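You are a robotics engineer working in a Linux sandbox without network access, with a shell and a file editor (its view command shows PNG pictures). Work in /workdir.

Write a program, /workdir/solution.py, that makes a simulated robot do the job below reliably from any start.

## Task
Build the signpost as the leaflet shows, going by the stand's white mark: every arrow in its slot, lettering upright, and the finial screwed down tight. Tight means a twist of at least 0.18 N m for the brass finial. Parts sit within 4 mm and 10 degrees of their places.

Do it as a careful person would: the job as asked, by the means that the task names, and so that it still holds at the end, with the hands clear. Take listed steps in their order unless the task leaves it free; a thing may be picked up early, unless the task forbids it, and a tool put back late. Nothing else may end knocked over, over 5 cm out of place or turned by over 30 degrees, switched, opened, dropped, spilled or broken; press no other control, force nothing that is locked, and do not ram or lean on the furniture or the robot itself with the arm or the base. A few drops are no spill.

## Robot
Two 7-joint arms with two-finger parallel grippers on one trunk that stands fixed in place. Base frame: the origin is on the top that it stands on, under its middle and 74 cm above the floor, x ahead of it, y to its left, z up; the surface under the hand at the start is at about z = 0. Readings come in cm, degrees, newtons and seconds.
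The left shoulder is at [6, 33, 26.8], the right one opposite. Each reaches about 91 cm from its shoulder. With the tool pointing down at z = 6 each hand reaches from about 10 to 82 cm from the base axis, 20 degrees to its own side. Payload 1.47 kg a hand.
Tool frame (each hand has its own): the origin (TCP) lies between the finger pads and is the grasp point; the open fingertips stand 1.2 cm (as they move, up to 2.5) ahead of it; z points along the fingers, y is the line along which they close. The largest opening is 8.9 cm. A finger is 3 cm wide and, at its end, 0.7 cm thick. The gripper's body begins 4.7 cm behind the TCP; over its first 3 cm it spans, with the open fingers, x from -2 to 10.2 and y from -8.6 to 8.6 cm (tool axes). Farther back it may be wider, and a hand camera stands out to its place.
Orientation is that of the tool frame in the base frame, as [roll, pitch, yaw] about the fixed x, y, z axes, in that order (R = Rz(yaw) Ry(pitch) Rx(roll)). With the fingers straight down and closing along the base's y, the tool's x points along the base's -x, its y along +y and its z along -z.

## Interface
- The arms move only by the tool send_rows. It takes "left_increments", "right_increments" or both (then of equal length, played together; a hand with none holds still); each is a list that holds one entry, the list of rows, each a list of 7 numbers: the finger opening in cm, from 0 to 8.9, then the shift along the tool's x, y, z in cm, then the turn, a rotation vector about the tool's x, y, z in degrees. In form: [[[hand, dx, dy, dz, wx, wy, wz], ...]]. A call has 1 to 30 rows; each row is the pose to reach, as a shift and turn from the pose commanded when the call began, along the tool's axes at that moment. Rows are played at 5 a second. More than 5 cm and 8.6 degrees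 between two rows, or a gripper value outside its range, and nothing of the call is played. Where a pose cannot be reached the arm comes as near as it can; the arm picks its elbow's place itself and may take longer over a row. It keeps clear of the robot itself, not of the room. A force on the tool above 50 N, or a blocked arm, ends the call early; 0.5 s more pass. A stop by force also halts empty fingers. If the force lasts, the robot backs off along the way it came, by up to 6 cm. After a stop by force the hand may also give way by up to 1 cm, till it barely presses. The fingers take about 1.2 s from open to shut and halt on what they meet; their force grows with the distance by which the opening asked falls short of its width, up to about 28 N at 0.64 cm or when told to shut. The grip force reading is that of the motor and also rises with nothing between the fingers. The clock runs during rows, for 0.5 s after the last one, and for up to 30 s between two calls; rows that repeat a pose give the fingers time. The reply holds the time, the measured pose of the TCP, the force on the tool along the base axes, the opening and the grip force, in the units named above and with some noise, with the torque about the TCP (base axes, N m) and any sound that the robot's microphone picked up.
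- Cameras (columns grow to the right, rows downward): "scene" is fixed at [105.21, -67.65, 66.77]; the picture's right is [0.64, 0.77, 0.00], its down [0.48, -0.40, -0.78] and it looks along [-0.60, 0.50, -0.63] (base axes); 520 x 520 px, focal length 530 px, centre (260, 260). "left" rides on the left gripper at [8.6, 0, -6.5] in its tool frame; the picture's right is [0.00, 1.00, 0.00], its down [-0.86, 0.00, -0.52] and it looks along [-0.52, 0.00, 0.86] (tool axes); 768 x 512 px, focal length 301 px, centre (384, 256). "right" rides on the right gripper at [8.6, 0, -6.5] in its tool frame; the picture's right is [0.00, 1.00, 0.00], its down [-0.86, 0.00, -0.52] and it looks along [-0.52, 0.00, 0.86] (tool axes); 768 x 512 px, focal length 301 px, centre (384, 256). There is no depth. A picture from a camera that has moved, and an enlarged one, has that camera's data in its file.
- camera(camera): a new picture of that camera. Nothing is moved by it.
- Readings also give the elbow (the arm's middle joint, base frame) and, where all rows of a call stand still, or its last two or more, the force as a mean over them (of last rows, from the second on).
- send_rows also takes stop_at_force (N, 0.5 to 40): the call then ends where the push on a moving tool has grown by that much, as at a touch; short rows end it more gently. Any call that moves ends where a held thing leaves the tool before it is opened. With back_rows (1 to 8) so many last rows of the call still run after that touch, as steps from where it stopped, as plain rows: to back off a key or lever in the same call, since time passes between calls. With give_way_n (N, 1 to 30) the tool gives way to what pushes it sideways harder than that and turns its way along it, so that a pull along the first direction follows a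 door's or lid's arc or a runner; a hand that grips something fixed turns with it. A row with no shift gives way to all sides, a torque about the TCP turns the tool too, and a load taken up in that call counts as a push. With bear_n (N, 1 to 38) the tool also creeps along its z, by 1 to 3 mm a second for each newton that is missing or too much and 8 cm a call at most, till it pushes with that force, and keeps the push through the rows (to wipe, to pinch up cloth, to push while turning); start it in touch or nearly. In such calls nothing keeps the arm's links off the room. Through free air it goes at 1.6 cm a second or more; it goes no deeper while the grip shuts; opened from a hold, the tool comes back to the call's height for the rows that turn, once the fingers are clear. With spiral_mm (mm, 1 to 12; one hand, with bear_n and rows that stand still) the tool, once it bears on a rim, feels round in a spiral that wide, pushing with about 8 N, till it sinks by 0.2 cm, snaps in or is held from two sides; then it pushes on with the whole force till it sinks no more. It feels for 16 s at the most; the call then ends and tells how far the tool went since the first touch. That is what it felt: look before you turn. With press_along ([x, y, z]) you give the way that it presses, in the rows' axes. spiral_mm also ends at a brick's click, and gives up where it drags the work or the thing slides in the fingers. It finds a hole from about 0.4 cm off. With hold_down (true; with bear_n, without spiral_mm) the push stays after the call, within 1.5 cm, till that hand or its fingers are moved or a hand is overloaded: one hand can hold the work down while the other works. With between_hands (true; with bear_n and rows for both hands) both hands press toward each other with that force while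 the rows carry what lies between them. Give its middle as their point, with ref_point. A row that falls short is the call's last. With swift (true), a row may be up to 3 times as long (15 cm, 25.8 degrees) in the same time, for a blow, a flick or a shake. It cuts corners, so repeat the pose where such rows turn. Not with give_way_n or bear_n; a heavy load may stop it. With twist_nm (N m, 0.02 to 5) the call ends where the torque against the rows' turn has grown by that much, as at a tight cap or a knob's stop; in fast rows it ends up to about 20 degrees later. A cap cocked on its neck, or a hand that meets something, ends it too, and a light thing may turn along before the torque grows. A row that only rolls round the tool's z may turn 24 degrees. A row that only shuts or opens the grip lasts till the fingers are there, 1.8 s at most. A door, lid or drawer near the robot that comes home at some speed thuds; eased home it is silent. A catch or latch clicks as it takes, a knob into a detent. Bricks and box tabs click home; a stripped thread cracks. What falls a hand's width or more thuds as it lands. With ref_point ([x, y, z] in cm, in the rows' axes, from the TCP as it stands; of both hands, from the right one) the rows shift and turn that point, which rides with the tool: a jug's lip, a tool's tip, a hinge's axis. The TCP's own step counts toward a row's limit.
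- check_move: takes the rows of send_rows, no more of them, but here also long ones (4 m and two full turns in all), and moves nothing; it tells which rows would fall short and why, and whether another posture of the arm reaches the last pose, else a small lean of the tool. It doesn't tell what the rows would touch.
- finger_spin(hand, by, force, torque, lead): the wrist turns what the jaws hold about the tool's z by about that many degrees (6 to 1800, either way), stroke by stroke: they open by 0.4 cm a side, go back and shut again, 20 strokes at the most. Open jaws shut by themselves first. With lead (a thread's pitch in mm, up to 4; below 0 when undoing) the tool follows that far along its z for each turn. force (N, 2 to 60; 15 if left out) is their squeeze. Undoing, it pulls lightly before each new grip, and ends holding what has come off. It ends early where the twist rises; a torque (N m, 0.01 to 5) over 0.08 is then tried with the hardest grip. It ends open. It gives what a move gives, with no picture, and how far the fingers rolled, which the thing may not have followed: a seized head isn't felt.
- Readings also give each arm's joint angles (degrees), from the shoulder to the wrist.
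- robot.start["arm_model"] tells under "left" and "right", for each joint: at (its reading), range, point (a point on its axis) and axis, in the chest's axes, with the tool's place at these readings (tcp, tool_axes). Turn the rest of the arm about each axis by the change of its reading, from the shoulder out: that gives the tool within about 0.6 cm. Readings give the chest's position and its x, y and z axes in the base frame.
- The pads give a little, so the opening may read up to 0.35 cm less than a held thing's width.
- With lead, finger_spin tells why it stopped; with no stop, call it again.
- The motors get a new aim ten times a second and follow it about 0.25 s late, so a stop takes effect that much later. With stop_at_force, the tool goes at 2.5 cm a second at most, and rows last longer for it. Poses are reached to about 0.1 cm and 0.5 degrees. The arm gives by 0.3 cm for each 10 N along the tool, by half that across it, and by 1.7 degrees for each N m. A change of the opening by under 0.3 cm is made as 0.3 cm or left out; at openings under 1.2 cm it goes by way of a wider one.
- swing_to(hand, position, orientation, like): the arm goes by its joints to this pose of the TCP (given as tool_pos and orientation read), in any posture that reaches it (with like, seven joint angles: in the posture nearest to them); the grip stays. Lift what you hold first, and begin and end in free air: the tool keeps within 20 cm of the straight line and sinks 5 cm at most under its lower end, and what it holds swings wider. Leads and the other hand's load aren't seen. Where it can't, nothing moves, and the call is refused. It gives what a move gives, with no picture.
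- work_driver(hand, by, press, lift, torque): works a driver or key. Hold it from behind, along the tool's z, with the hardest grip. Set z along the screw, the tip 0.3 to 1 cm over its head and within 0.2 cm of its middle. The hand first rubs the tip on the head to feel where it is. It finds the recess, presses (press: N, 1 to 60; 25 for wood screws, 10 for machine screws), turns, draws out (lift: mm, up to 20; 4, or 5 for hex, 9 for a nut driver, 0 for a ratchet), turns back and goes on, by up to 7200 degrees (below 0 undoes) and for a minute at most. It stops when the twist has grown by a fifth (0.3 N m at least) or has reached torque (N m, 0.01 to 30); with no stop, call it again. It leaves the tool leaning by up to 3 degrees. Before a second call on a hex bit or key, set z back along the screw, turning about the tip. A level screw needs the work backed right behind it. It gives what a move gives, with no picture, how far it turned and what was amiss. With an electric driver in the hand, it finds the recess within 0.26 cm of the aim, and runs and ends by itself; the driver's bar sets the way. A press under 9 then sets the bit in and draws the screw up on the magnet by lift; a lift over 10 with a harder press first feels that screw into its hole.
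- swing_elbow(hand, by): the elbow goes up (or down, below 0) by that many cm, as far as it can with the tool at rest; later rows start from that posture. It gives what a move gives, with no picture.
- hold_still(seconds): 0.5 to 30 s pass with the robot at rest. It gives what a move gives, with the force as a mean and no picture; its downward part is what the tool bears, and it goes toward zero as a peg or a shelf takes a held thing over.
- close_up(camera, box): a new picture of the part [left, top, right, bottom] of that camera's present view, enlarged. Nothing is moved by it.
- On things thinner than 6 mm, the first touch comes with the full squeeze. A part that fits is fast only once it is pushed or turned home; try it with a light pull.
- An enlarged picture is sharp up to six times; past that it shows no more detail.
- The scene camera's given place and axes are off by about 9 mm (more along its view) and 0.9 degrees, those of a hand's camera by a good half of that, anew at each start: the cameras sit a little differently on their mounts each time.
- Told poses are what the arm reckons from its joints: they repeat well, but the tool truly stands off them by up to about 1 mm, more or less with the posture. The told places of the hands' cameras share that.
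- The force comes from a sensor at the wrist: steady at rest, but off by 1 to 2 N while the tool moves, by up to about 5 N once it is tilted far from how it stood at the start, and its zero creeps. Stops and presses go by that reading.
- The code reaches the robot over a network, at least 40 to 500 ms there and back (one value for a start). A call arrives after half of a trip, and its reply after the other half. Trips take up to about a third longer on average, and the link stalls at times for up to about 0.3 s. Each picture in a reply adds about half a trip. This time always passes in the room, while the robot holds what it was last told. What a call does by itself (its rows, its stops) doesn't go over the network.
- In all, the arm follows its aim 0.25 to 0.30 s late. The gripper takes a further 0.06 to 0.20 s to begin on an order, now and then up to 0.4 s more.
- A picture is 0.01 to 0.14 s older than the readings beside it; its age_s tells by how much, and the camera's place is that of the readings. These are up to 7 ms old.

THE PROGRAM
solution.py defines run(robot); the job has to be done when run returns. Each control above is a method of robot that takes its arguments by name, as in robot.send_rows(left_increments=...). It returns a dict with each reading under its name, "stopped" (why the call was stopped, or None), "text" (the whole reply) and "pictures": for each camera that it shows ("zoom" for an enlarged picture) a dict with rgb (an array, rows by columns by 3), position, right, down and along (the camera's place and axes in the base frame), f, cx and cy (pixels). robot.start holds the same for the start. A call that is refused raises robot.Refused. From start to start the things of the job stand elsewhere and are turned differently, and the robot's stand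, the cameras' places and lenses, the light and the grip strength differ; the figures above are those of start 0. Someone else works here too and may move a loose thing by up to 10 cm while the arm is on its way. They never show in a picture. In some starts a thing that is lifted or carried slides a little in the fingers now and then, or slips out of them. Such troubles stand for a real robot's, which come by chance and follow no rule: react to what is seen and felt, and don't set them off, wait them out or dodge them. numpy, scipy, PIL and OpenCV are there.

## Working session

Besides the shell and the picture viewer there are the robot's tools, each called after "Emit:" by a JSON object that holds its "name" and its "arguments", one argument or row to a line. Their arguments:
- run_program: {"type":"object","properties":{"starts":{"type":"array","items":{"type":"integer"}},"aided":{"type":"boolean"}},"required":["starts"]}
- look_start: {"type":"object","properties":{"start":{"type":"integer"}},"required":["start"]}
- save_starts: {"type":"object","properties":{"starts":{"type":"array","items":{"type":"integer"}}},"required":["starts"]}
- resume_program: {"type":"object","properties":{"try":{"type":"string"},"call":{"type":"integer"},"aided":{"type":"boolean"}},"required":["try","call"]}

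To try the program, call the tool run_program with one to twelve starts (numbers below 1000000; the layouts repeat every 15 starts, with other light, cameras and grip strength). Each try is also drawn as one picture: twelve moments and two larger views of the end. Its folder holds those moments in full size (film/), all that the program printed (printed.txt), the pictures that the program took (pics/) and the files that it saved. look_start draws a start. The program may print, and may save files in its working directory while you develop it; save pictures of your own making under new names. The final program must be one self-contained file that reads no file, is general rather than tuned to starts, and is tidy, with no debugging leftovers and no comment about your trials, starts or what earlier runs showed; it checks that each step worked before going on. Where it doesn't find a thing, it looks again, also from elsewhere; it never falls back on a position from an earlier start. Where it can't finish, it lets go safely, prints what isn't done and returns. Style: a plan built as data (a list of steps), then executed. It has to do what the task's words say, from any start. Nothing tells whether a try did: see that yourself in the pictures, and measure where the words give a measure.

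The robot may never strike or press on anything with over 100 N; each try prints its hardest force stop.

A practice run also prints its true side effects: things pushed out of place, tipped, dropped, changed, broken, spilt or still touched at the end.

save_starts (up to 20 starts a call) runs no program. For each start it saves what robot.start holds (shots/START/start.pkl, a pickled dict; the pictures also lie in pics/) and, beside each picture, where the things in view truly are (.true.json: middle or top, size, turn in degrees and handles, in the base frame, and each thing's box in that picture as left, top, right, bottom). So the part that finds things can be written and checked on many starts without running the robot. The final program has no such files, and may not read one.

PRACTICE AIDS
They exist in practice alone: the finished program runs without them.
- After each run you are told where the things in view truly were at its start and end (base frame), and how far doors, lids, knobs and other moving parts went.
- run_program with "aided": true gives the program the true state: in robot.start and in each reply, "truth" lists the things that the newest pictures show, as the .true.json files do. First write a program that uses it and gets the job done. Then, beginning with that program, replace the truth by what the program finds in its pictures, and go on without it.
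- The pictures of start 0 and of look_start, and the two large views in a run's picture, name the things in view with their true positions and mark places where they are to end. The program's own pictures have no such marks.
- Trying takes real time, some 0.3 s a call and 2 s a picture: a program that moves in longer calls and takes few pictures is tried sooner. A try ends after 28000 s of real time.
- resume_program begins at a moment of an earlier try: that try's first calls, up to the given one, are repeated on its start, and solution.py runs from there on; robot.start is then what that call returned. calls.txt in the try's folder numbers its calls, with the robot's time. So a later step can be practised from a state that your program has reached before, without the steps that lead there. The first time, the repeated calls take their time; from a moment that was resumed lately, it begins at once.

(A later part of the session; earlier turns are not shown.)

View /workdir/dev/a.png

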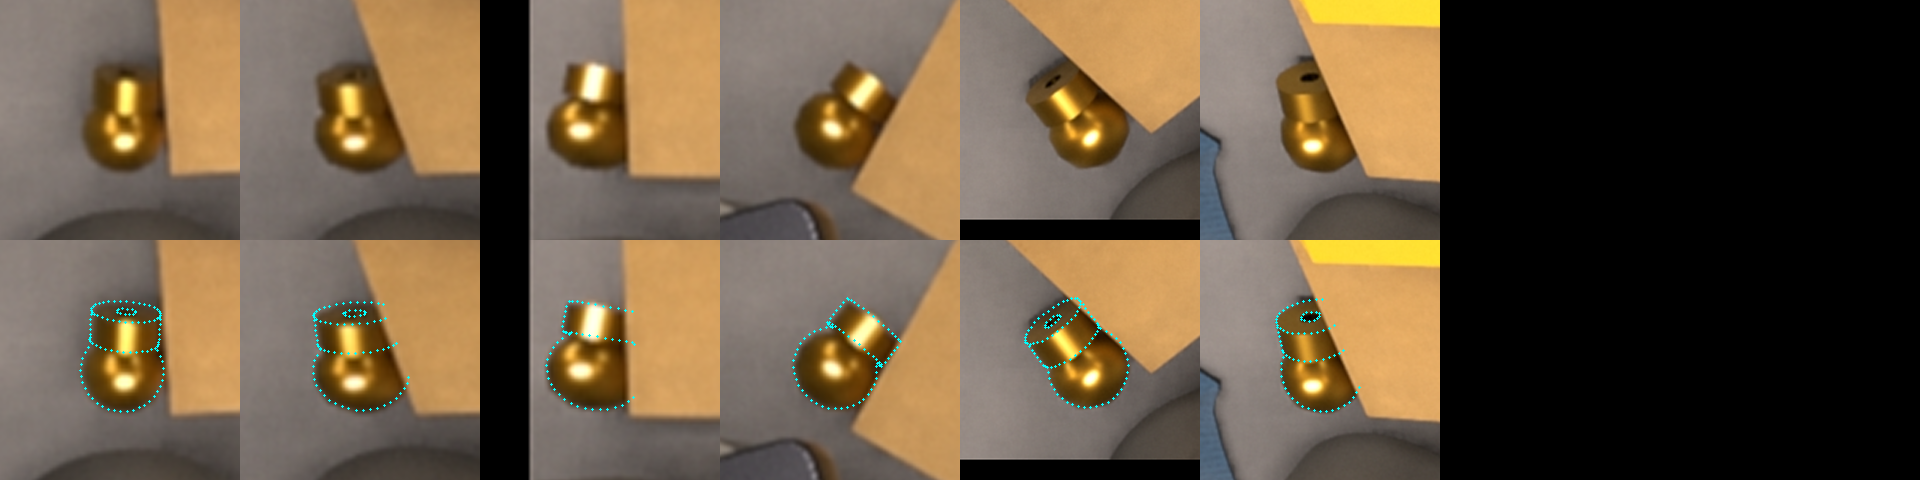

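```bash
cd /workdir && wc -l dev/src/*.py && cat dev/src/00_head.py dev/src/10_geometry.py
```

```text
    11 dev/src/00_head.py
   134 dev/src/10_geometry.py
   312 dev/src/20_arm.py
   180 dev/src/30_shapes.py
   178 dev/src/40_vision.py
   201 dev/src/45_search.py
    58 dev/src/48_lettering.py
   122 dev/src/50_scene.py
   287 dev/src/60_planner.py
    52 dev/src/65_plan.py
   165 dev/src/70_worker.py
   143 dev/src/80_handler.py
   262 dev/src/85_builder.py
     8 dev/src/90_run.py
  2113 total
"""Builds the garden signpost as its leaflet shows."""
import itertools
import time
from dataclasses import dataclass
from functools import lru_cache

import cv2
import numpy as np
from scipy.linalg import block_diag
from scipy.optimize import linear_sum_assignment
from scipy.spatial.transform import Rotation
# ---------------------------------------------------------------- geometry
# A pose is a 4 x 4 matrix.  Lengths are in cm, angles in degrees.

inv = np.linalg.inv
norm = np.linalg.norm
UP = np.array([0.0, 0.0, 1.0])


def shift(x=0.0, y=0.0, z=0.0):
    pose = np.eye(4)
    pose[:3, 3] = x, y, z
    return pose


def turn(x=0.0, y=0.0, z=0.0):
    """The pose that turns by a rotation vector."""
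    pose = np.eye(4)
    pose[:3, :3] = cv2.Rodrigues(np.radians([x, y, z]).astype(float))[0]
    return pose


def from_step(step):
    return shift(*step[:3]) @ turn(*step[3:])


def to_step(pose):
    return np.r_[pose[:3, 3], Rotation.from_matrix(pose[:3, :3]).as_rotvec(degrees=True)]


def apply(pose, points):
    return np.asarray(points) @ pose[:3, :3].T + pose[:3, 3]


def apart(a, b):
    """The distance and the angle between two poses."""
    step = to_step(inv(a) @ b)
    return norm(step[:3]), norm(step[3:])


def carry(pose):
    """The matrix that takes a small step from a pose's own axes to those that the pose is given in."""
    return np.transpose([to_step(pose @ from_step(1e-3 * axis) @ inv(pose)) for axis in np.eye(6)]) * 1e3


def unit(vector):
    return vector / norm(vector)


def level(angle):
    """The level direction with that heading."""
    return np.array([np.cos(np.radians(angle)), np.sin(np.radians(angle)), 0.0])


def heading(vector):
    return np.degrees(np.arctan2(vector[1], vector[0]))


def slant(pose):
    """How far a pose's z leans from the vertical."""
    return np.degrees(np.arccos(np.clip(pose[2, 2], -1, 1)))


def downward(yaw, lean=0.0):
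    """The tool pointing down, its camera toward yaw, its body leaning to the camera's side."""
    return turn(z=yaw) @ turn(y=lean) @ turn(x=180)


def away(mask):
    """How many cells each cell of a map lies from the nearest one of the mask."""
    return cv2.distanceTransform(np.uint8(~mask), cv2.DIST_L2, 5)


def box(xs, ys, zs):
    """A box as (pose of its middle, half sizes)."""
    span = np.array([xs, ys, zs], float)
    return shift(*span.mean(1)), np.abs(span[:, 1] - span[:, 0]) / 2


def moved(pose, boxes):
    return [(pose @ middle, half) for middle, half in boxes]


def corners(boxes):
    signs = np.array(list(itertools.product((-1, 1), repeat=3)))
    return np.concatenate([apply(middle, signs * half) for middle, half in boxes])


def skin(boxes, spacing):
    """Points spread over the faces of boxes."""
    points = []
    for middle, half in boxes:
        axes = [np.linspace(-1, 1, int(2 * h / spacing) + 2) for h in half]
        grid = np.stack(np.meshgrid(*axes), -1).reshape(-1, 3)
        points.append(apply(middle, grid[np.abs(grid).max(1) == 1] * half))
    return np.concatenate(points)


def distances(points, boxes):
    """How far each point lies outside the nearest box (below 0: inside it)."""
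    least = np.full(len(points), 99.0)
    for middle, half in boxes:
        over = np.abs((points - middle[:3, 3]) @ middle[:3, :3]) - half
        outside = np.sqrt((np.maximum(over, 0) ** 2).sum(1))
        least = np.minimum(least, outside + np.minimum(over.max(1), 0))
    return least


def crossing(points, rays, middle, half):
    """At which multiples of their rays lines from the points enter and leave a box."""
    start, rays = (points - middle[:3, 3]) @ middle[:3, :3], rays @ middle[:3, :3] + 1e-9
    near, far = (-half - start) / rays, (half - start) / rays
    enter, leave = np.minimum(near, far), np.maximum(near, far)
    return (np.maximum(np.maximum(enter[..., 0], enter[..., 1]), enter[..., 2]),
            np.minimum(np.minimum(leave[..., 0], leave[..., 1]), leave[..., 2]))


def hidden(points, eye, boxes, slack=0.06):
    """Which points a box hides from the eye."""
    result = np.zeros(len(points), bool)
    if not len(points) or not boxes:
        return result
    centre = points.mean(0)
    sight, middles = eye - centre, np.array([middle[:3, 3] for middle, _ in boxes]) - centre
    aside = norm(middles - np.clip(middles @ sight / (sight @ sight), 0, 1)[:, None] * sight, axis=1)
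    near = aside < norm(points - centre, axis=1).max() + norm([half for _, half in boxes], axis=1)
    for middle, half in itertools.compress(boxes, near):
        enter, leave = crossing(points, eye - points, middle, half - slack)
        result |= (enter < leave) & (leave > 0) & (enter < 1)
    return result


def upright(pose):
    """The turn that is nearest to a pose's and has its z along the vertical, up or down."""
    return turn(z=heading(pose[:3, 0])) @ turn(x=180 * (pose[2, 2] < 0))
```

```bash
cd /workdir && cat dev/src/20_arm.py dev/src/30_shapes.py
```

```text
# ---------------------------------------------------------------- the arms

WIDE = 8.9
SETTLE = 0.3                                # seconds for the arm to come to rest before a picture
CAMERA_AT = np.array([8.6, 0.0, -6.5])
SIGHT_LEAN = 14.0                           # from the tool's z to the middle of what the fingers leave in view
BEHIND = np.array([-0.707, -0.707, 0.0])    # the way from the robot to the wall at its back
BACK_ROOM = 30.0                            # how far that way a joint or a hand may go


class Trouble(Exception):
    """A step went wrong; it may be tried again."""


class Astray(Trouble):
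    """A thing is not where it was last seen."""


class Unreachable(Trouble):
    """An arm can't go the way that was planned."""


class Stuck(Trouble):
    """A part needs a new grasp to get into its place."""


@lru_cache(maxsize=None)
def hand_boxes(opening):
    """The gripper's shape in the tool's frame; the first ten boxes are the fingers, their ends first."""
    tip, gap = finger_tip(opening), opening / 2
    knuckle = 5.4 + 0.34 * opening
    ends, links = [], []
    for side in (-1, 1):
        ends += [box((-1.55, 1.55), (side * gap, side * (gap + 0.7)), (tip - 4.0, tip)),
                 box((-0.9, 0.9), (side * gap, side * (gap + 1.4)), (tip - 4.0, tip - 0.85))]
        links += [box((-1.6, 1.6), (side * gap, side * (gap + 1.9)), (tip - 5.4, tip - 3.6)),
                  box((-1.6, 1.6), (side * min(gap, 3.0), side * (gap + 3.6)), (-5.5, tip - 5.2)),
                  box((-0.9, 0.9), (side * 4.0, side * knuckle), (-8.0, tip - 6.0))]
    body = [box((-2.5, 2.5), (-5.0, 5.0), (-8.0, -4.7)),
            box((-3.7, 3.7), (-5.0, 5.0), (-15.0, -8.0)),
            box((-4.2, 4.2), (-5.2, 5.2), (-24.0, -15.0)),
            box((-5.6, -3.0), (-1.7, 1.7), (-11.9, -8.2)),
            box((3.0, 8.0), (-1.0, 1.0), (-12.5, -8.5)),
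            box((7.2, 10.8), (-2.2, 2.2), (-9.8, -6.6))]
    return ends + links + body


def finger_tip(opening):
    """How far the fingertips stand ahead of the TCP."""
    return float(np.interp(opening, [0, 1.2, 3, 5, 7, 8.9], [2.45, 2.47, 2.42, 2.2, 1.8, 1.2]))


@lru_cache(maxsize=None)
def hand_points(opening):
    boxes = hand_boxes(opening)
    return np.r_[skin(boxes[:4], 0.35), skin(boxes[4:], 0.85)]


def facing(eye, target, yaw):
    """The tool's pose in which its camera looks from the eye at the target and stands out toward yaw."""
    along = unit(target - eye)
    right = unit(np.cross(along, level(yaw)))
    pose = shift(*eye)
    pose[:3, :3] = np.c_[np.cross(right, along), right, along]
    return pose @ turn(y=SIGHT_LEAN) @ shift(*-CAMERA_AT)


class Arm:
    """One arm: its readings, its kinematics and its moves."""

    def __init__(self, robot, name, readings):
        self.robot, self.name, self.readings = robot, name, readings
        model = readings["arm_model"][name]
        chest = shift(*readings["chest position"])
        chest[:3, :3] = np.transpose(readings["chest axes"])
        self.zero = np.array(model["at"])
        self.limits = np.array(model["range"])
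        self.pivots = apply(chest, model["point"])
        self.axes = np.array(model["axis"]) @ chest[:3, :3].T
        self.axes /= norm(self.axes, axis=1, keepdims=True)
        tool = shift(*model["tcp"])
        tool[:3, :3] = np.transpose(model["tool_axes"])
        self.tool = chest @ tool
        self.pose = self.aim = self.told_pose() # where the tool is, and where it was last sent
        self.grip = WIDE
        self.mount = None                       # how the camera sits off its told place, once that is measured
        self.route = None                       # the way by which the hand last went down
        self.load = None                        # the thing in the fingers,
        self.hold, self.span = None, 0.0        # its pose in the tool's frame, and its width between them
        self.taken = None                       # that pose, and its covariance, when the thing was taken
        self.lens = View(readings["pictures"][name])
        self.lens.told, self.lens.arm = inv(self.pose) @ self.lens.told, self
        self.neighbour = []                     # the room that the other arm takes while it is parked

    def reading(self, name):
        return np.array(self.readings[f"{self.name}_{name}"], float)

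    def told_pose(self):
        pose = shift(*self.reading("tool_pos"))
        pose[:3, :3] = Rotation.from_euler("xyz", self.reading("orientation"), degrees=True).as_matrix()
        return pose

    @property
    def joints(self):
        return self.reading("joint angles")

    @property
    def opening(self):
        return float(self.reading("opening"))

    def forward(self, joints):
        """The tool's pose, and a point and the direction of each joint's axis."""
        link, pivots, axes = np.eye(4), [], []
        for pivot, axis, angle in zip(self.pivots, self.axes, np.radians(joints - self.zero)):
            pivots.append(link[:3, :3] @ pivot + link[:3, 3])
            axes.append(link[:3, :3] @ axis)
            step = np.eye(4)
            step[:3, :3] = cv2.Rodrigues(axis * angle)[0]
            step[:3, 3] = pivot - step[:3, :3] @ pivot
            link = link @ step
        return link @ self.tool, np.array(pivots), np.array(axes)

    def solve(self, pose, joints):
        """Joint angles near these that reach the pose with the elbow up and off the wall."""
        low, high = self.limits[:, 0] + 9.0, self.limits[:, 1] - 9.0
        low[:6], high[:5] = (-105, -75, -80, 27, -115, 14), (105, 100, 80, 170, 115)
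        joints = np.clip(joints, low, high)
        for count in range(40):
            tool, pivots, axes = self.forward(joints)
            twist = cv2.Rodrigues(pose[:3, :3] @ tool[:3, :3].T)[0].ravel()
            miss = np.r_[pose[:3, 3] - tool[:3, 3], 20 * twist]
            slopes = np.radians(np.r_[np.cross(axes, tool[:3, 3] - pivots).T, 20 * axes.T])
            back = pivots[3] @ BEHIND - BACK_ROOM
            backing = np.radians(np.cross(axes, pivots[3] - pivots) @ BEHIND) * (np.arange(7) < 3)
            beyond = joints - np.clip(joints, low, high)
            rows = np.r_[slopes, [backing * 0.2 * (back > 0)], np.diag(0.3 * (beyond != 0)),
                         [np.eye(7)[2] * 0.003], np.eye(7) * 0.012]
            wants = np.r_[miss, -0.2 * max(back, 0), -0.3 * beyond, -0.003 * joints[2], np.zeros(7)]
            step = np.linalg.solve(rows.T @ rows, rows.T @ wants)
            joints = joints + step * min(1.0, 25 / (np.abs(step).max() + 1e-9))
            if np.abs(step).max() < 0.1 or (count > 15 and norm(miss) > 3):
                break
        return joints if norm(miss) < 0.15 and back < 1.0 and np.abs(beyond).max() < 1.5 else None

    def postures(self, pose):
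        """Yields the usual postures that reach a pose, the least twisted wrist first."""
        way = pose[:3, 3] - 20 * pose[:3, 2] - self.pivots[0]
        seed = np.array([heading(way) * self.axes[0, 2], 0.0, 0.0, 100.0, 0.0, 80.0, 0.0])
        tool, _, axes = self.forward(seed)
        roll = (heading(pose[:3, 1]) - heading(tool[:3, 1])) * np.sign(axes[6, 2])
        roll = (roll + 180) % 360 - 180
        for seed[6] in [roll] + [roll - 360 * np.sign(roll)] * int(abs(roll) > 110):
            joints = self.solve(pose, seed)
            if joints is not None:
                yield joints

    def links(self, joints):
        """The ends of the arm's links from the shoulder to the wrist."""
        pivots = self.forward(joints)[1]
        return [(pivots[a], pivots[b]) for a, b in ((1, 3), (3, 5), (5, 6))]

    def bulk(self, joints):
        """The room that the arm takes, as boxes."""
        boxes = moved(self.forward(joints)[0], hand_boxes(WIDE))
        for start, end in [(self.pivots[0] * [1, 1, 0], self.pivots[0]), *self.links(joints)]:
            pose = shift(*start) @ turn(z=heading(end - start)) @ turn(y=np.degrees(np.arccos(unit(end - start)[2])))
            boxes += moved(pose, [box((-5.5, 5.5), (-5.5, 5.5), (-3, norm(end - start) + 4))])
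        return boxes

    def leeway(self, joints, room):
        """By how much the arm keeps off the wall, the robot and the other arm, and its links off the boxes."""
        bones = np.concatenate([np.linspace(*ends, 7) for ends in self.links(joints)])
        hand = apply(self.forward(joints)[0], corners(hand_boxes(3.0)[10:]))
        return min(distances(bones, room).min() - 7.5, distances(bones, self.neighbour).min() - 9.0,
                   distances(hand, self.neighbour).min() - 2.5,
                   3 * (BACK_ROOM + 1.5 - (np.r_[bones, hand] @ BEHIND).max()))

    def follow(self, poses, joints, room):
        """The posture at the last of the poses, if the arm can go through them clear of the boxes; else None."""
        for pose in poses:
            joints = self.solve(pose, joints)
            if joints is None or self.leeway(joints, room) < 0:
                return None
        return joints

    def strain(self, tools):
        """What it costs that the arm is folded or stretched at each of many poses; endless if out of reach."""
        wrist = apply(inv(self.tool), self.pivots[5])
        length = norm(self.pivots[3] - self.pivots[1]) + norm(self.pivots[5] - self.pivots[3]) + norm(wrist[:2])
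        stretch = norm(tools[..., :3, 3] + wrist[2] * tools[..., :3, 2] - self.pivots[1], axis=-1) / length
        return np.where(stretch < 1, ((stretch - 0.66) / 0.3) ** 2, np.inf)

    @property
    def reluctance(self):
        """What it costs to use this arm."""
        return 1.5 * (self.name == "left") + 2.0 * (self.mount is None)

    @property
    def load_pose(self):
        return self.pose @ self.hold

    @property
    def grips_load(self):
        return abs(self.opening - self.span) < 0.35

    def outline(self):
        """The corners of the hand and its load, in the tool's frame."""
        load = moved(self.hold, self.load.shape.bulk) if self.load else []
        return corners(hand_boxes(round(self.opening, 1)) + load)

    def note(self, reply):
        self.readings.update({key: value for key, value in reply.items() if key != "pictures"})
        self.pose = self.told_pose()
        return reply

    def rows_to(self, poses, stride=3.5):
        """Rows that lead through the poses in straight lines, each with the pose that it reaches."""
        path, last = [], self.aim
        for pose in poses:
            step = to_step(inv(last) @ pose)
            count = int(max(1, np.ceil(norm(step[:3]) / stride), np.ceil(norm(step[3:]) / 7)))
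            path += [last @ from_step(step * k / count) for k in range(1, count + 1)]
            last = pose
        return path

    def rows(self, path):
        rows = [[float(self.grip), *map(float, to_step(inv(self.aim) @ pose))] for pose in path]
        return {f"{self.name}_increments": [rows]}

    def move(self, *poses, stride=3.5, **options):
        """Goes through the poses; returns why it was stopped, or None."""
        path = self.rows_to(poses, stride)
        for first in range(0, len(path), 30):
            piece, before = path[first:first + 30], self.aim
            reply = self.note(self.robot.send_rows(**self.rows(piece), **options))
            self.aim = piece[-1]
            distance, angle = apart(self.aim, self.pose)
            if reply["stopped"]:
                self.aim = self.pose
                return reply["stopped"]
            if "out of reach" in reply["text"] and (distance > 0.5 or angle > 3):
                self.aim = self.pose
                return "out of reach"
            if apart(before, self.aim)[0] > 2.0 and (distance > 0.1 or angle > 0.4):
                self.aim = self.aim @ from_step(0.7 * to_step(inv(self.aim) @ self.pose))
        return None

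    def go(self, *poses, **options):
        """A move through free air."""
        stopped = self.move(*poses, **options)
        if stopped:
            raise Trouble(f"the {self.name} arm was stopped: {stopped}")

    def swing_to(self, pose, joints):
        angles = Rotation.from_matrix(pose[:3, :3]).as_euler("xyz", degrees=True)
        reply = self.note(self.robot.swing_to(hand=self.name, position=pose[:3, 3].tolist(),
                                              orientation=angles.tolist(), like=joints.tolist()))
        self.aim = self.pose if reply["stopped"] else pose
        return reply["stopped"]

    def swing(self, pose, joints, splits=2):
        """Goes to a pose by the joints, in parts if need be; tells whether the robot found a way."""
        start, stopped = (self.pose, self.joints), None
        try:
            stopped = self.swing_to(pose, joints)
            if stopped and (self.grips_load or not self.load):
                self.swing_to(*start)
        except self.robot.Refused:
            half = (self.joints + joints) / 2
            if not stopped:
                return (splits > 0 and self.swing(self.forward(half)[0], half, splits - 1)
                        and self.swing(pose, joints, splits - 1))
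        if stopped:
            raise Trouble(f"the {self.name} arm was stopped: {stopped}")
        return True

    def swing_by(self, vias, pose, joints):
        return all(self.swing(self.forward(via)[0], via) for via in vias) and self.swing(pose, joints)

    def picture(self, target, width):
        """A view that spans the width about a point."""
        time.sleep(SETTLE)
        pixel, depth = self.lens.project(apply(inv(self.pose), target))
        size = np.clip(width * self.lens.f / depth, 128, self.lens.size[0]) * np.array([1, 2 / 3])
        corner = np.clip(pixel - size / 2, 0, self.lens.size - size)
        reply = self.robot.close_up(camera=self.name, box=np.r_[corner, corner + size].round().tolist())
        view = View(reply["pictures"]["zoom"], self)
        self.pose = view.told @ inv(self.lens.told)
        view.blinds = moved(self.pose, hand_boxes(round(self.opening, 1))[:10])
        view.load = moved(self.pose @ self.hold, self.load.shape.bulk) if self.load else []
        return view

        self.grip = min(max(opening, 0.0), WIDE)
        self.note(self.robot.send_rows(**self.rows([self.aim] * 3)))

    def can_go(self, *poses):
        reply = self.robot.check_move(**self.rows(self.rows_to(poses)))
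        return f"{self.name} hand would fall short" not in reply["text"]

    def spin(self, angle, torque):
        """Screws what is between the fingers; returns why that was stopped, or None."""
        reply = self.note(self.robot.finger_spin(hand=self.name, by=angle, force=20, torque=torque,
                                                 lead=10 * PITCH * np.sign(angle)))
        self.aim, self.grip = self.pose, self.opening
        return reply["stopped"]

    def feel_down(self, force, radius):
        """Bears down, and feels round in a spiral where the load meets a rim."""
        self.note(self.robot.send_rows(**self.rows([self.aim] * 2), bear_n=force, spiral_mm=radius,
                                       press_along=(-self.aim[2, :3]).tolist()))
        self.aim = self.pose
# ---------------------------------------------------------------- the shapes of the things

FOOT_TOP, POST_TOP, STUD_TOP, POST_HALF = 3.4, 20.8, 23.1, 0.687
COLLAR_HEIGHT, BLOCK_HEIGHT, BOARD_TOP = 4.0, 3.4, 1.7
SLOT_FLOOR = -1.1           # from a block's middle
ARROW_OUT = 6.3             # from the post's axis to a seated arrow's middle
BALL_AT, BALL_RADIUS = 0.37, 1.32
PITCH = 0.1                 # of the stud's thread


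def loop(points):
    return list(zip(points, points[1:] + points[:1]))


def prism(outline, low, high):
    """The edges of an upright prism."""
    rims = [loop([(x, y, z) for x, y in outline]) for z in (low, high)]
    return rims[0] + rims[1] + [((x, y, low), (x, y, high)) for x, y in outline]


def square(half):
    return [(half, half), (-half, half), (-half, -half), (half, -half)]


def disc(radius, low, high):
    """Boxes that together cover a disc."""
    slab = [box((-radius, radius), (-0.27 * radius, 0.27 * radius), (low, high))]
    return [moved(turn(z=angle), slab)[0] for angle in range(0, 180, 30)]


class Shape:
    """What a kind of thing looks like: straight edges, a turned profile, and the room that it takes."""

    def __init__(self, edges=(), solids=(), profile=None, rings=(), ball=None, bulk=None, spacing=0.3):
        self.solids, self.rings, self.ball, self.spacing = list(solids), rings, ball, spacing
        self.profile = None if profile is None else np.array(profile, float)
        self.bulk = bulk or self.solids
        self.hull = corners(self.bulk)
        if profile is not None:
            self.hull = np.concatenate([self.circle(z * UP, UP, radius)[0] for radius, z in profile])
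        points, tangents = [np.zeros((0, 3))], [np.zeros((0, 3))]
        for a, b in np.array(edges, float):
            count = int(np.clip(norm(b - a) / spacing, 1, 40) + 0.5)
            points.append(a + (np.arange(count)[:, None] + 1) / (count + 1) * (b - a))
            tangents.append(np.tile((b - a) / norm(b - a), (count, 1)))
        for radius, z in rings:
            ring = self.circle(np.array([0, 0, z]), UP, radius)
            points.append(ring[0])
            tangents.append(ring[1])
        self.points, self.tangents = np.concatenate(points), np.concatenate(tangents)

    def circle(self, centre, axis, radius):
        count = int(np.clip(6.3 * radius / self.spacing, 12, 60))
        angles = np.arange(count)[:, None] * 2 * np.pi / count
        u = np.cross(axis, [0.8, 0.6, 0.01])
        u /= norm(u)
        spokes = np.cos(angles) * u + np.sin(angles) * np.cross(axis, u)
        return centre + radius * spokes, np.cross(axis, spokes)

    def contours(self, eye):
        """The outlines of round faces as the eye sees them."""
        for (radius, low), (upper_radius, high) in zip(self.rings, self.rings[1:]):
            if radius == upper_radius and norm(eye[:2]) > radius:
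                heights = np.linspace(low, high, int((high - low) / self.spacing) + 3)[1:-1, None]
                for side in (-1, 1):
                    angle = np.arctan2(eye[1], eye[0]) + side * np.arccos(radius / norm(eye[:2]))
                    yield radius * np.array([np.cos(angle), np.sin(angle), 0]) + heights * UP, 0 * heights + UP
        if self.ball:
            centre, radius = self.ball[0] * UP, self.ball[1]
            way, sine = (eye - centre) / norm(eye - centre), radius / norm(eye - centre)
            yield self.circle(centre + way * radius * sine, way, radius * np.sqrt(1 - sine ** 2))

    def outline(self, eye):
        """Points and directions of the edges that the eye sees, all in the shape's frame."""
        pieces = [(self.points, self.tangents), *self.contours(eye)]
        points, tangents = (np.concatenate(column) for column in zip(*pieces))
        covered = hidden(points, eye, self.solids, 0.015)
        if self.profile is not None:
            rays = (eye - points) / norm(eye - points, axis=1, keepdims=True)
            walk = points + np.geomspace(0.1, 6, 14)[:, None, None] * rays
            radius = np.interp(walk[..., 2], self.profile[:, 1], self.profile[:, 0], left=0, right=0)
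            covered |= (norm(walk[..., :2], axis=2) < radius - 0.015).any(0)
        return points[~covered], tangents[~covered]


def arrow_shape(head=-4.255, shoulder=-3.785, point=3.42, neck=0.302):
    end, tip, side, top = -4.75, 4.75, 0.6, 1.3
    half = [(point, side), (shoulder, side), (shoulder, neck), (head, neck), (head, side), (end, side)]
    outline = half + [(x, -y) for x, y in half[::-1]]
    edges = prism(outline, -top, top)
    edges = [edge for edge in edges if not (edge[0][0] == edge[1][0] == point and edge[0][2] != edge[1][2])]
    edges += [((point, y, z), (tip, y, 0)) for y in (-side, side) for z in (-top, top)]
    edges += [((tip, -side, 0), (tip, side, 0))]
    solids = [box((end, head), (-side, side), (-top, top)), box((head, shoulder), (-neck, neck), (-top, top)),
              box((shoulder, point), (-side, side), (-top, top)),
              (shift(point) @ turn(y=45), np.array([0.85, side, 0.85]))]
    return Shape(edges, solids)


def block_shape(hole=0.734, lip=2.085, back=1.515, neck=0.337, wide=0.635, floor=SLOT_FLOOR):
    half, top = 2.5, BLOCK_HEIGHT / 2
    slot = [(half, -neck), (lip, -neck), (lip, -wide), (back, -wide), (back, wide), (lip, wide), (lip, neck),
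            (half, neck)]
    rim = [(half, -half)] + slot + [(half, half)]
    side = [((*a, top), (*b, top)) for a, b in zip(rim, rim[1:])]
    side += [((half, y, floor), (half, y, top)) for y in (-neck, neck)]
    side += [((half, -neck, floor), (half, neck, floor)), ((half, -half, -top), (half, half, -top)),
             ((half, half, -top), (half, half, top)), ((hole, -hole, top), (hole, hole, top)),
             ((hole, -hole, -top), (hole, hole, -top))]
    walls = [box((hole, back), (-half, half), (-top, top)), box((wide, half), (wide, half), (-top, top)),
             box((lip, half), (neck, half), (-top, top)), box((lip, half), (-half, -neck), (-top, top)),
             box((hole, half), (-half, half), (-top, floor))]
    walls[0] = box((hole, back), (-back, back), (-top, top))
    quarters = [turn(z=angle) for angle in (0, 90, 180, 270)]
    return Shape([apply(quarter, edge) for quarter in quarters for edge in side],
                 [wall for quarter in quarters for wall in moved(quarter, walls)],
                 bulk=[box((-half, half), (-half, half), (-top, top))])


def collar_shape(half=1.49, hole=0.76):
    top = COLLAR_HEIGHT / 2
    edges = prism(square(half), -top, top) + prism(square(hole), -top, top)[:8]
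    wall = [box((hole, half), (-half, half), (-top, top))]
    return Shape(edges, [moved(turn(z=angle), wall)[0] for angle in (0, 90, 180, 270)],
                 bulk=[box((-1.5, 1.5), (-1.5, 1.5), (-top, top))])


def roof_shape(radius=2.9, rim=0.2, hole=0.35):
    return Shape(profile=[(radius, -0.7), (radius, rim), (hole, 0.7)],
                 rings=[(hole, -0.7), (radius, -0.7), (radius, rim), (hole, 0.7)], bulk=disc(radius, -0.7, 0.5))


def finial_shape(radius=1.1, neck=-0.65, ball_at=BALL_AT, ball=BALL_RADIUS):
    heights = np.linspace(neck + 0.01, ball_at + ball, 24)
    profile = [(radius, -1.65), (radius, neck)]
    profile += [(np.sqrt(max(ball ** 2 - (z - ball_at) ** 2, 0)), z) for z in heights]
    return Shape(profile=profile, rings=[(0.3, -1.65), (radius, -1.65), (radius, neck)], ball=(ball_at, ball),
                 bulk=disc(radius, -1.65, 1.5)[::2] + disc(ball, -0.3, 1.0)[1::2], spacing=0.2)


def stand_shape(plate=7.47, plate_top=1.03, wood=6.78, rim=2.79):
    mark = [(x, y, FOOT_TOP + 0.04) for x, y in ((5.87, 0), (2.585, 2.365), (2.585, -2.365))]
    post = box((-POST_HALF, POST_HALF), (-POST_HALF, POST_HALF), (FOOT_TOP, POST_TOP))
    profile = [(plate, 0), (plate, plate_top), (wood, plate_top + 0.001), (wood, rim), (6.0, FOOT_TOP),
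               (0.3, FOOT_TOP + 0.001), (0.3, STUD_TOP - 0.14)]
    rings = [(plate, 0), (plate, plate_top), (wood, plate_top), (wood, rim), (0.3, POST_TOP), (0.3, STUD_TOP - 0.14)]
    return Shape(loop(mark) + prism(square(POST_HALF), FOOT_TOP, POST_TOP), [post], profile, rings,
                 bulk=[post, box((-0.3, 0.3), (-0.3, 0.3), (POST_TOP, STUD_TOP))] + disc(plate, 0, FOOT_TOP))


def tip_shape(length=5.0):
    """The upper end of the stand's post, in the stand's frame."""
    low = POST_TOP - length
    edges = [edge for edge in prism(square(POST_HALF), low, POST_TOP) if max(edge[0][2], edge[1][2]) > low]
    return Shape(edges, [box((-POST_HALF, POST_HALF), (-POST_HALF, POST_HALF), (low, POST_TOP))],
                 [(0.3, POST_TOP), (0.3, STUD_TOP - 0.14)], [(0.3, POST_TOP), (0.3, STUD_TOP - 0.14)], spacing=0.1)


def board_shape(length=13.49, width=10.98):
    rim = [(length, width), (-length, width), (-length, -width), (length, -width)]
    return Shape(prism(rim, 0, BOARD_TOP), [box((-length, length), (-width, width), (0, BOARD_TOP))], spacing=0.8)


def leaflet_shape(half=21.0, length=29.9, margin=20.1, low=0.75, high=26.15):
    """A sheet that leans back on a prop, its printed side toward its x."""
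    sheet = shift(9.65, 0, 0.7) @ turn(y=-30)
    lines = loop([(0, half, 0), (0, half, length), (0, -half, length), (0, -half, 0)])
    lines += [((0, y, low), (0, y, high)) for y in np.linspace(-margin, margin, 5)]
    lines += [((0, -margin, z), (0, margin, z)) for z in np.linspace(low, high, 3)]
    solids = moved(sheet, [box((-1.5, -0.1), (-half, half), (-0.7, length))])
    return Shape([apply(sheet, line) for line in lines], solids,
                 bulk=solids + [box((-9.7, -3), (-half, half), (0, 21))], spacing=1.2)


# The robot's own middle: its mast, which leans back, the mast's bracket, and its foot.
TRUNK = [*moved(shift(-0.3, 0.4, 10) @ turn(y=-14.2), [box((-2, 2), (-2, 2), (0, 100))]),
         box((-12, 6.9), (-2.8, 2.8), (0, 11.5)), *disc(5.2, 0, 6.3)]
SHAPES = {"arrow": arrow_shape(), "block": block_shape(), "collar": collar_shape(), "roof": roof_shape(),
          "finial": finial_shape(), "stand": stand_shape(), "tip": tip_shape(), "board": board_shape(),
          "leaflet": leaflet_shape()}
```

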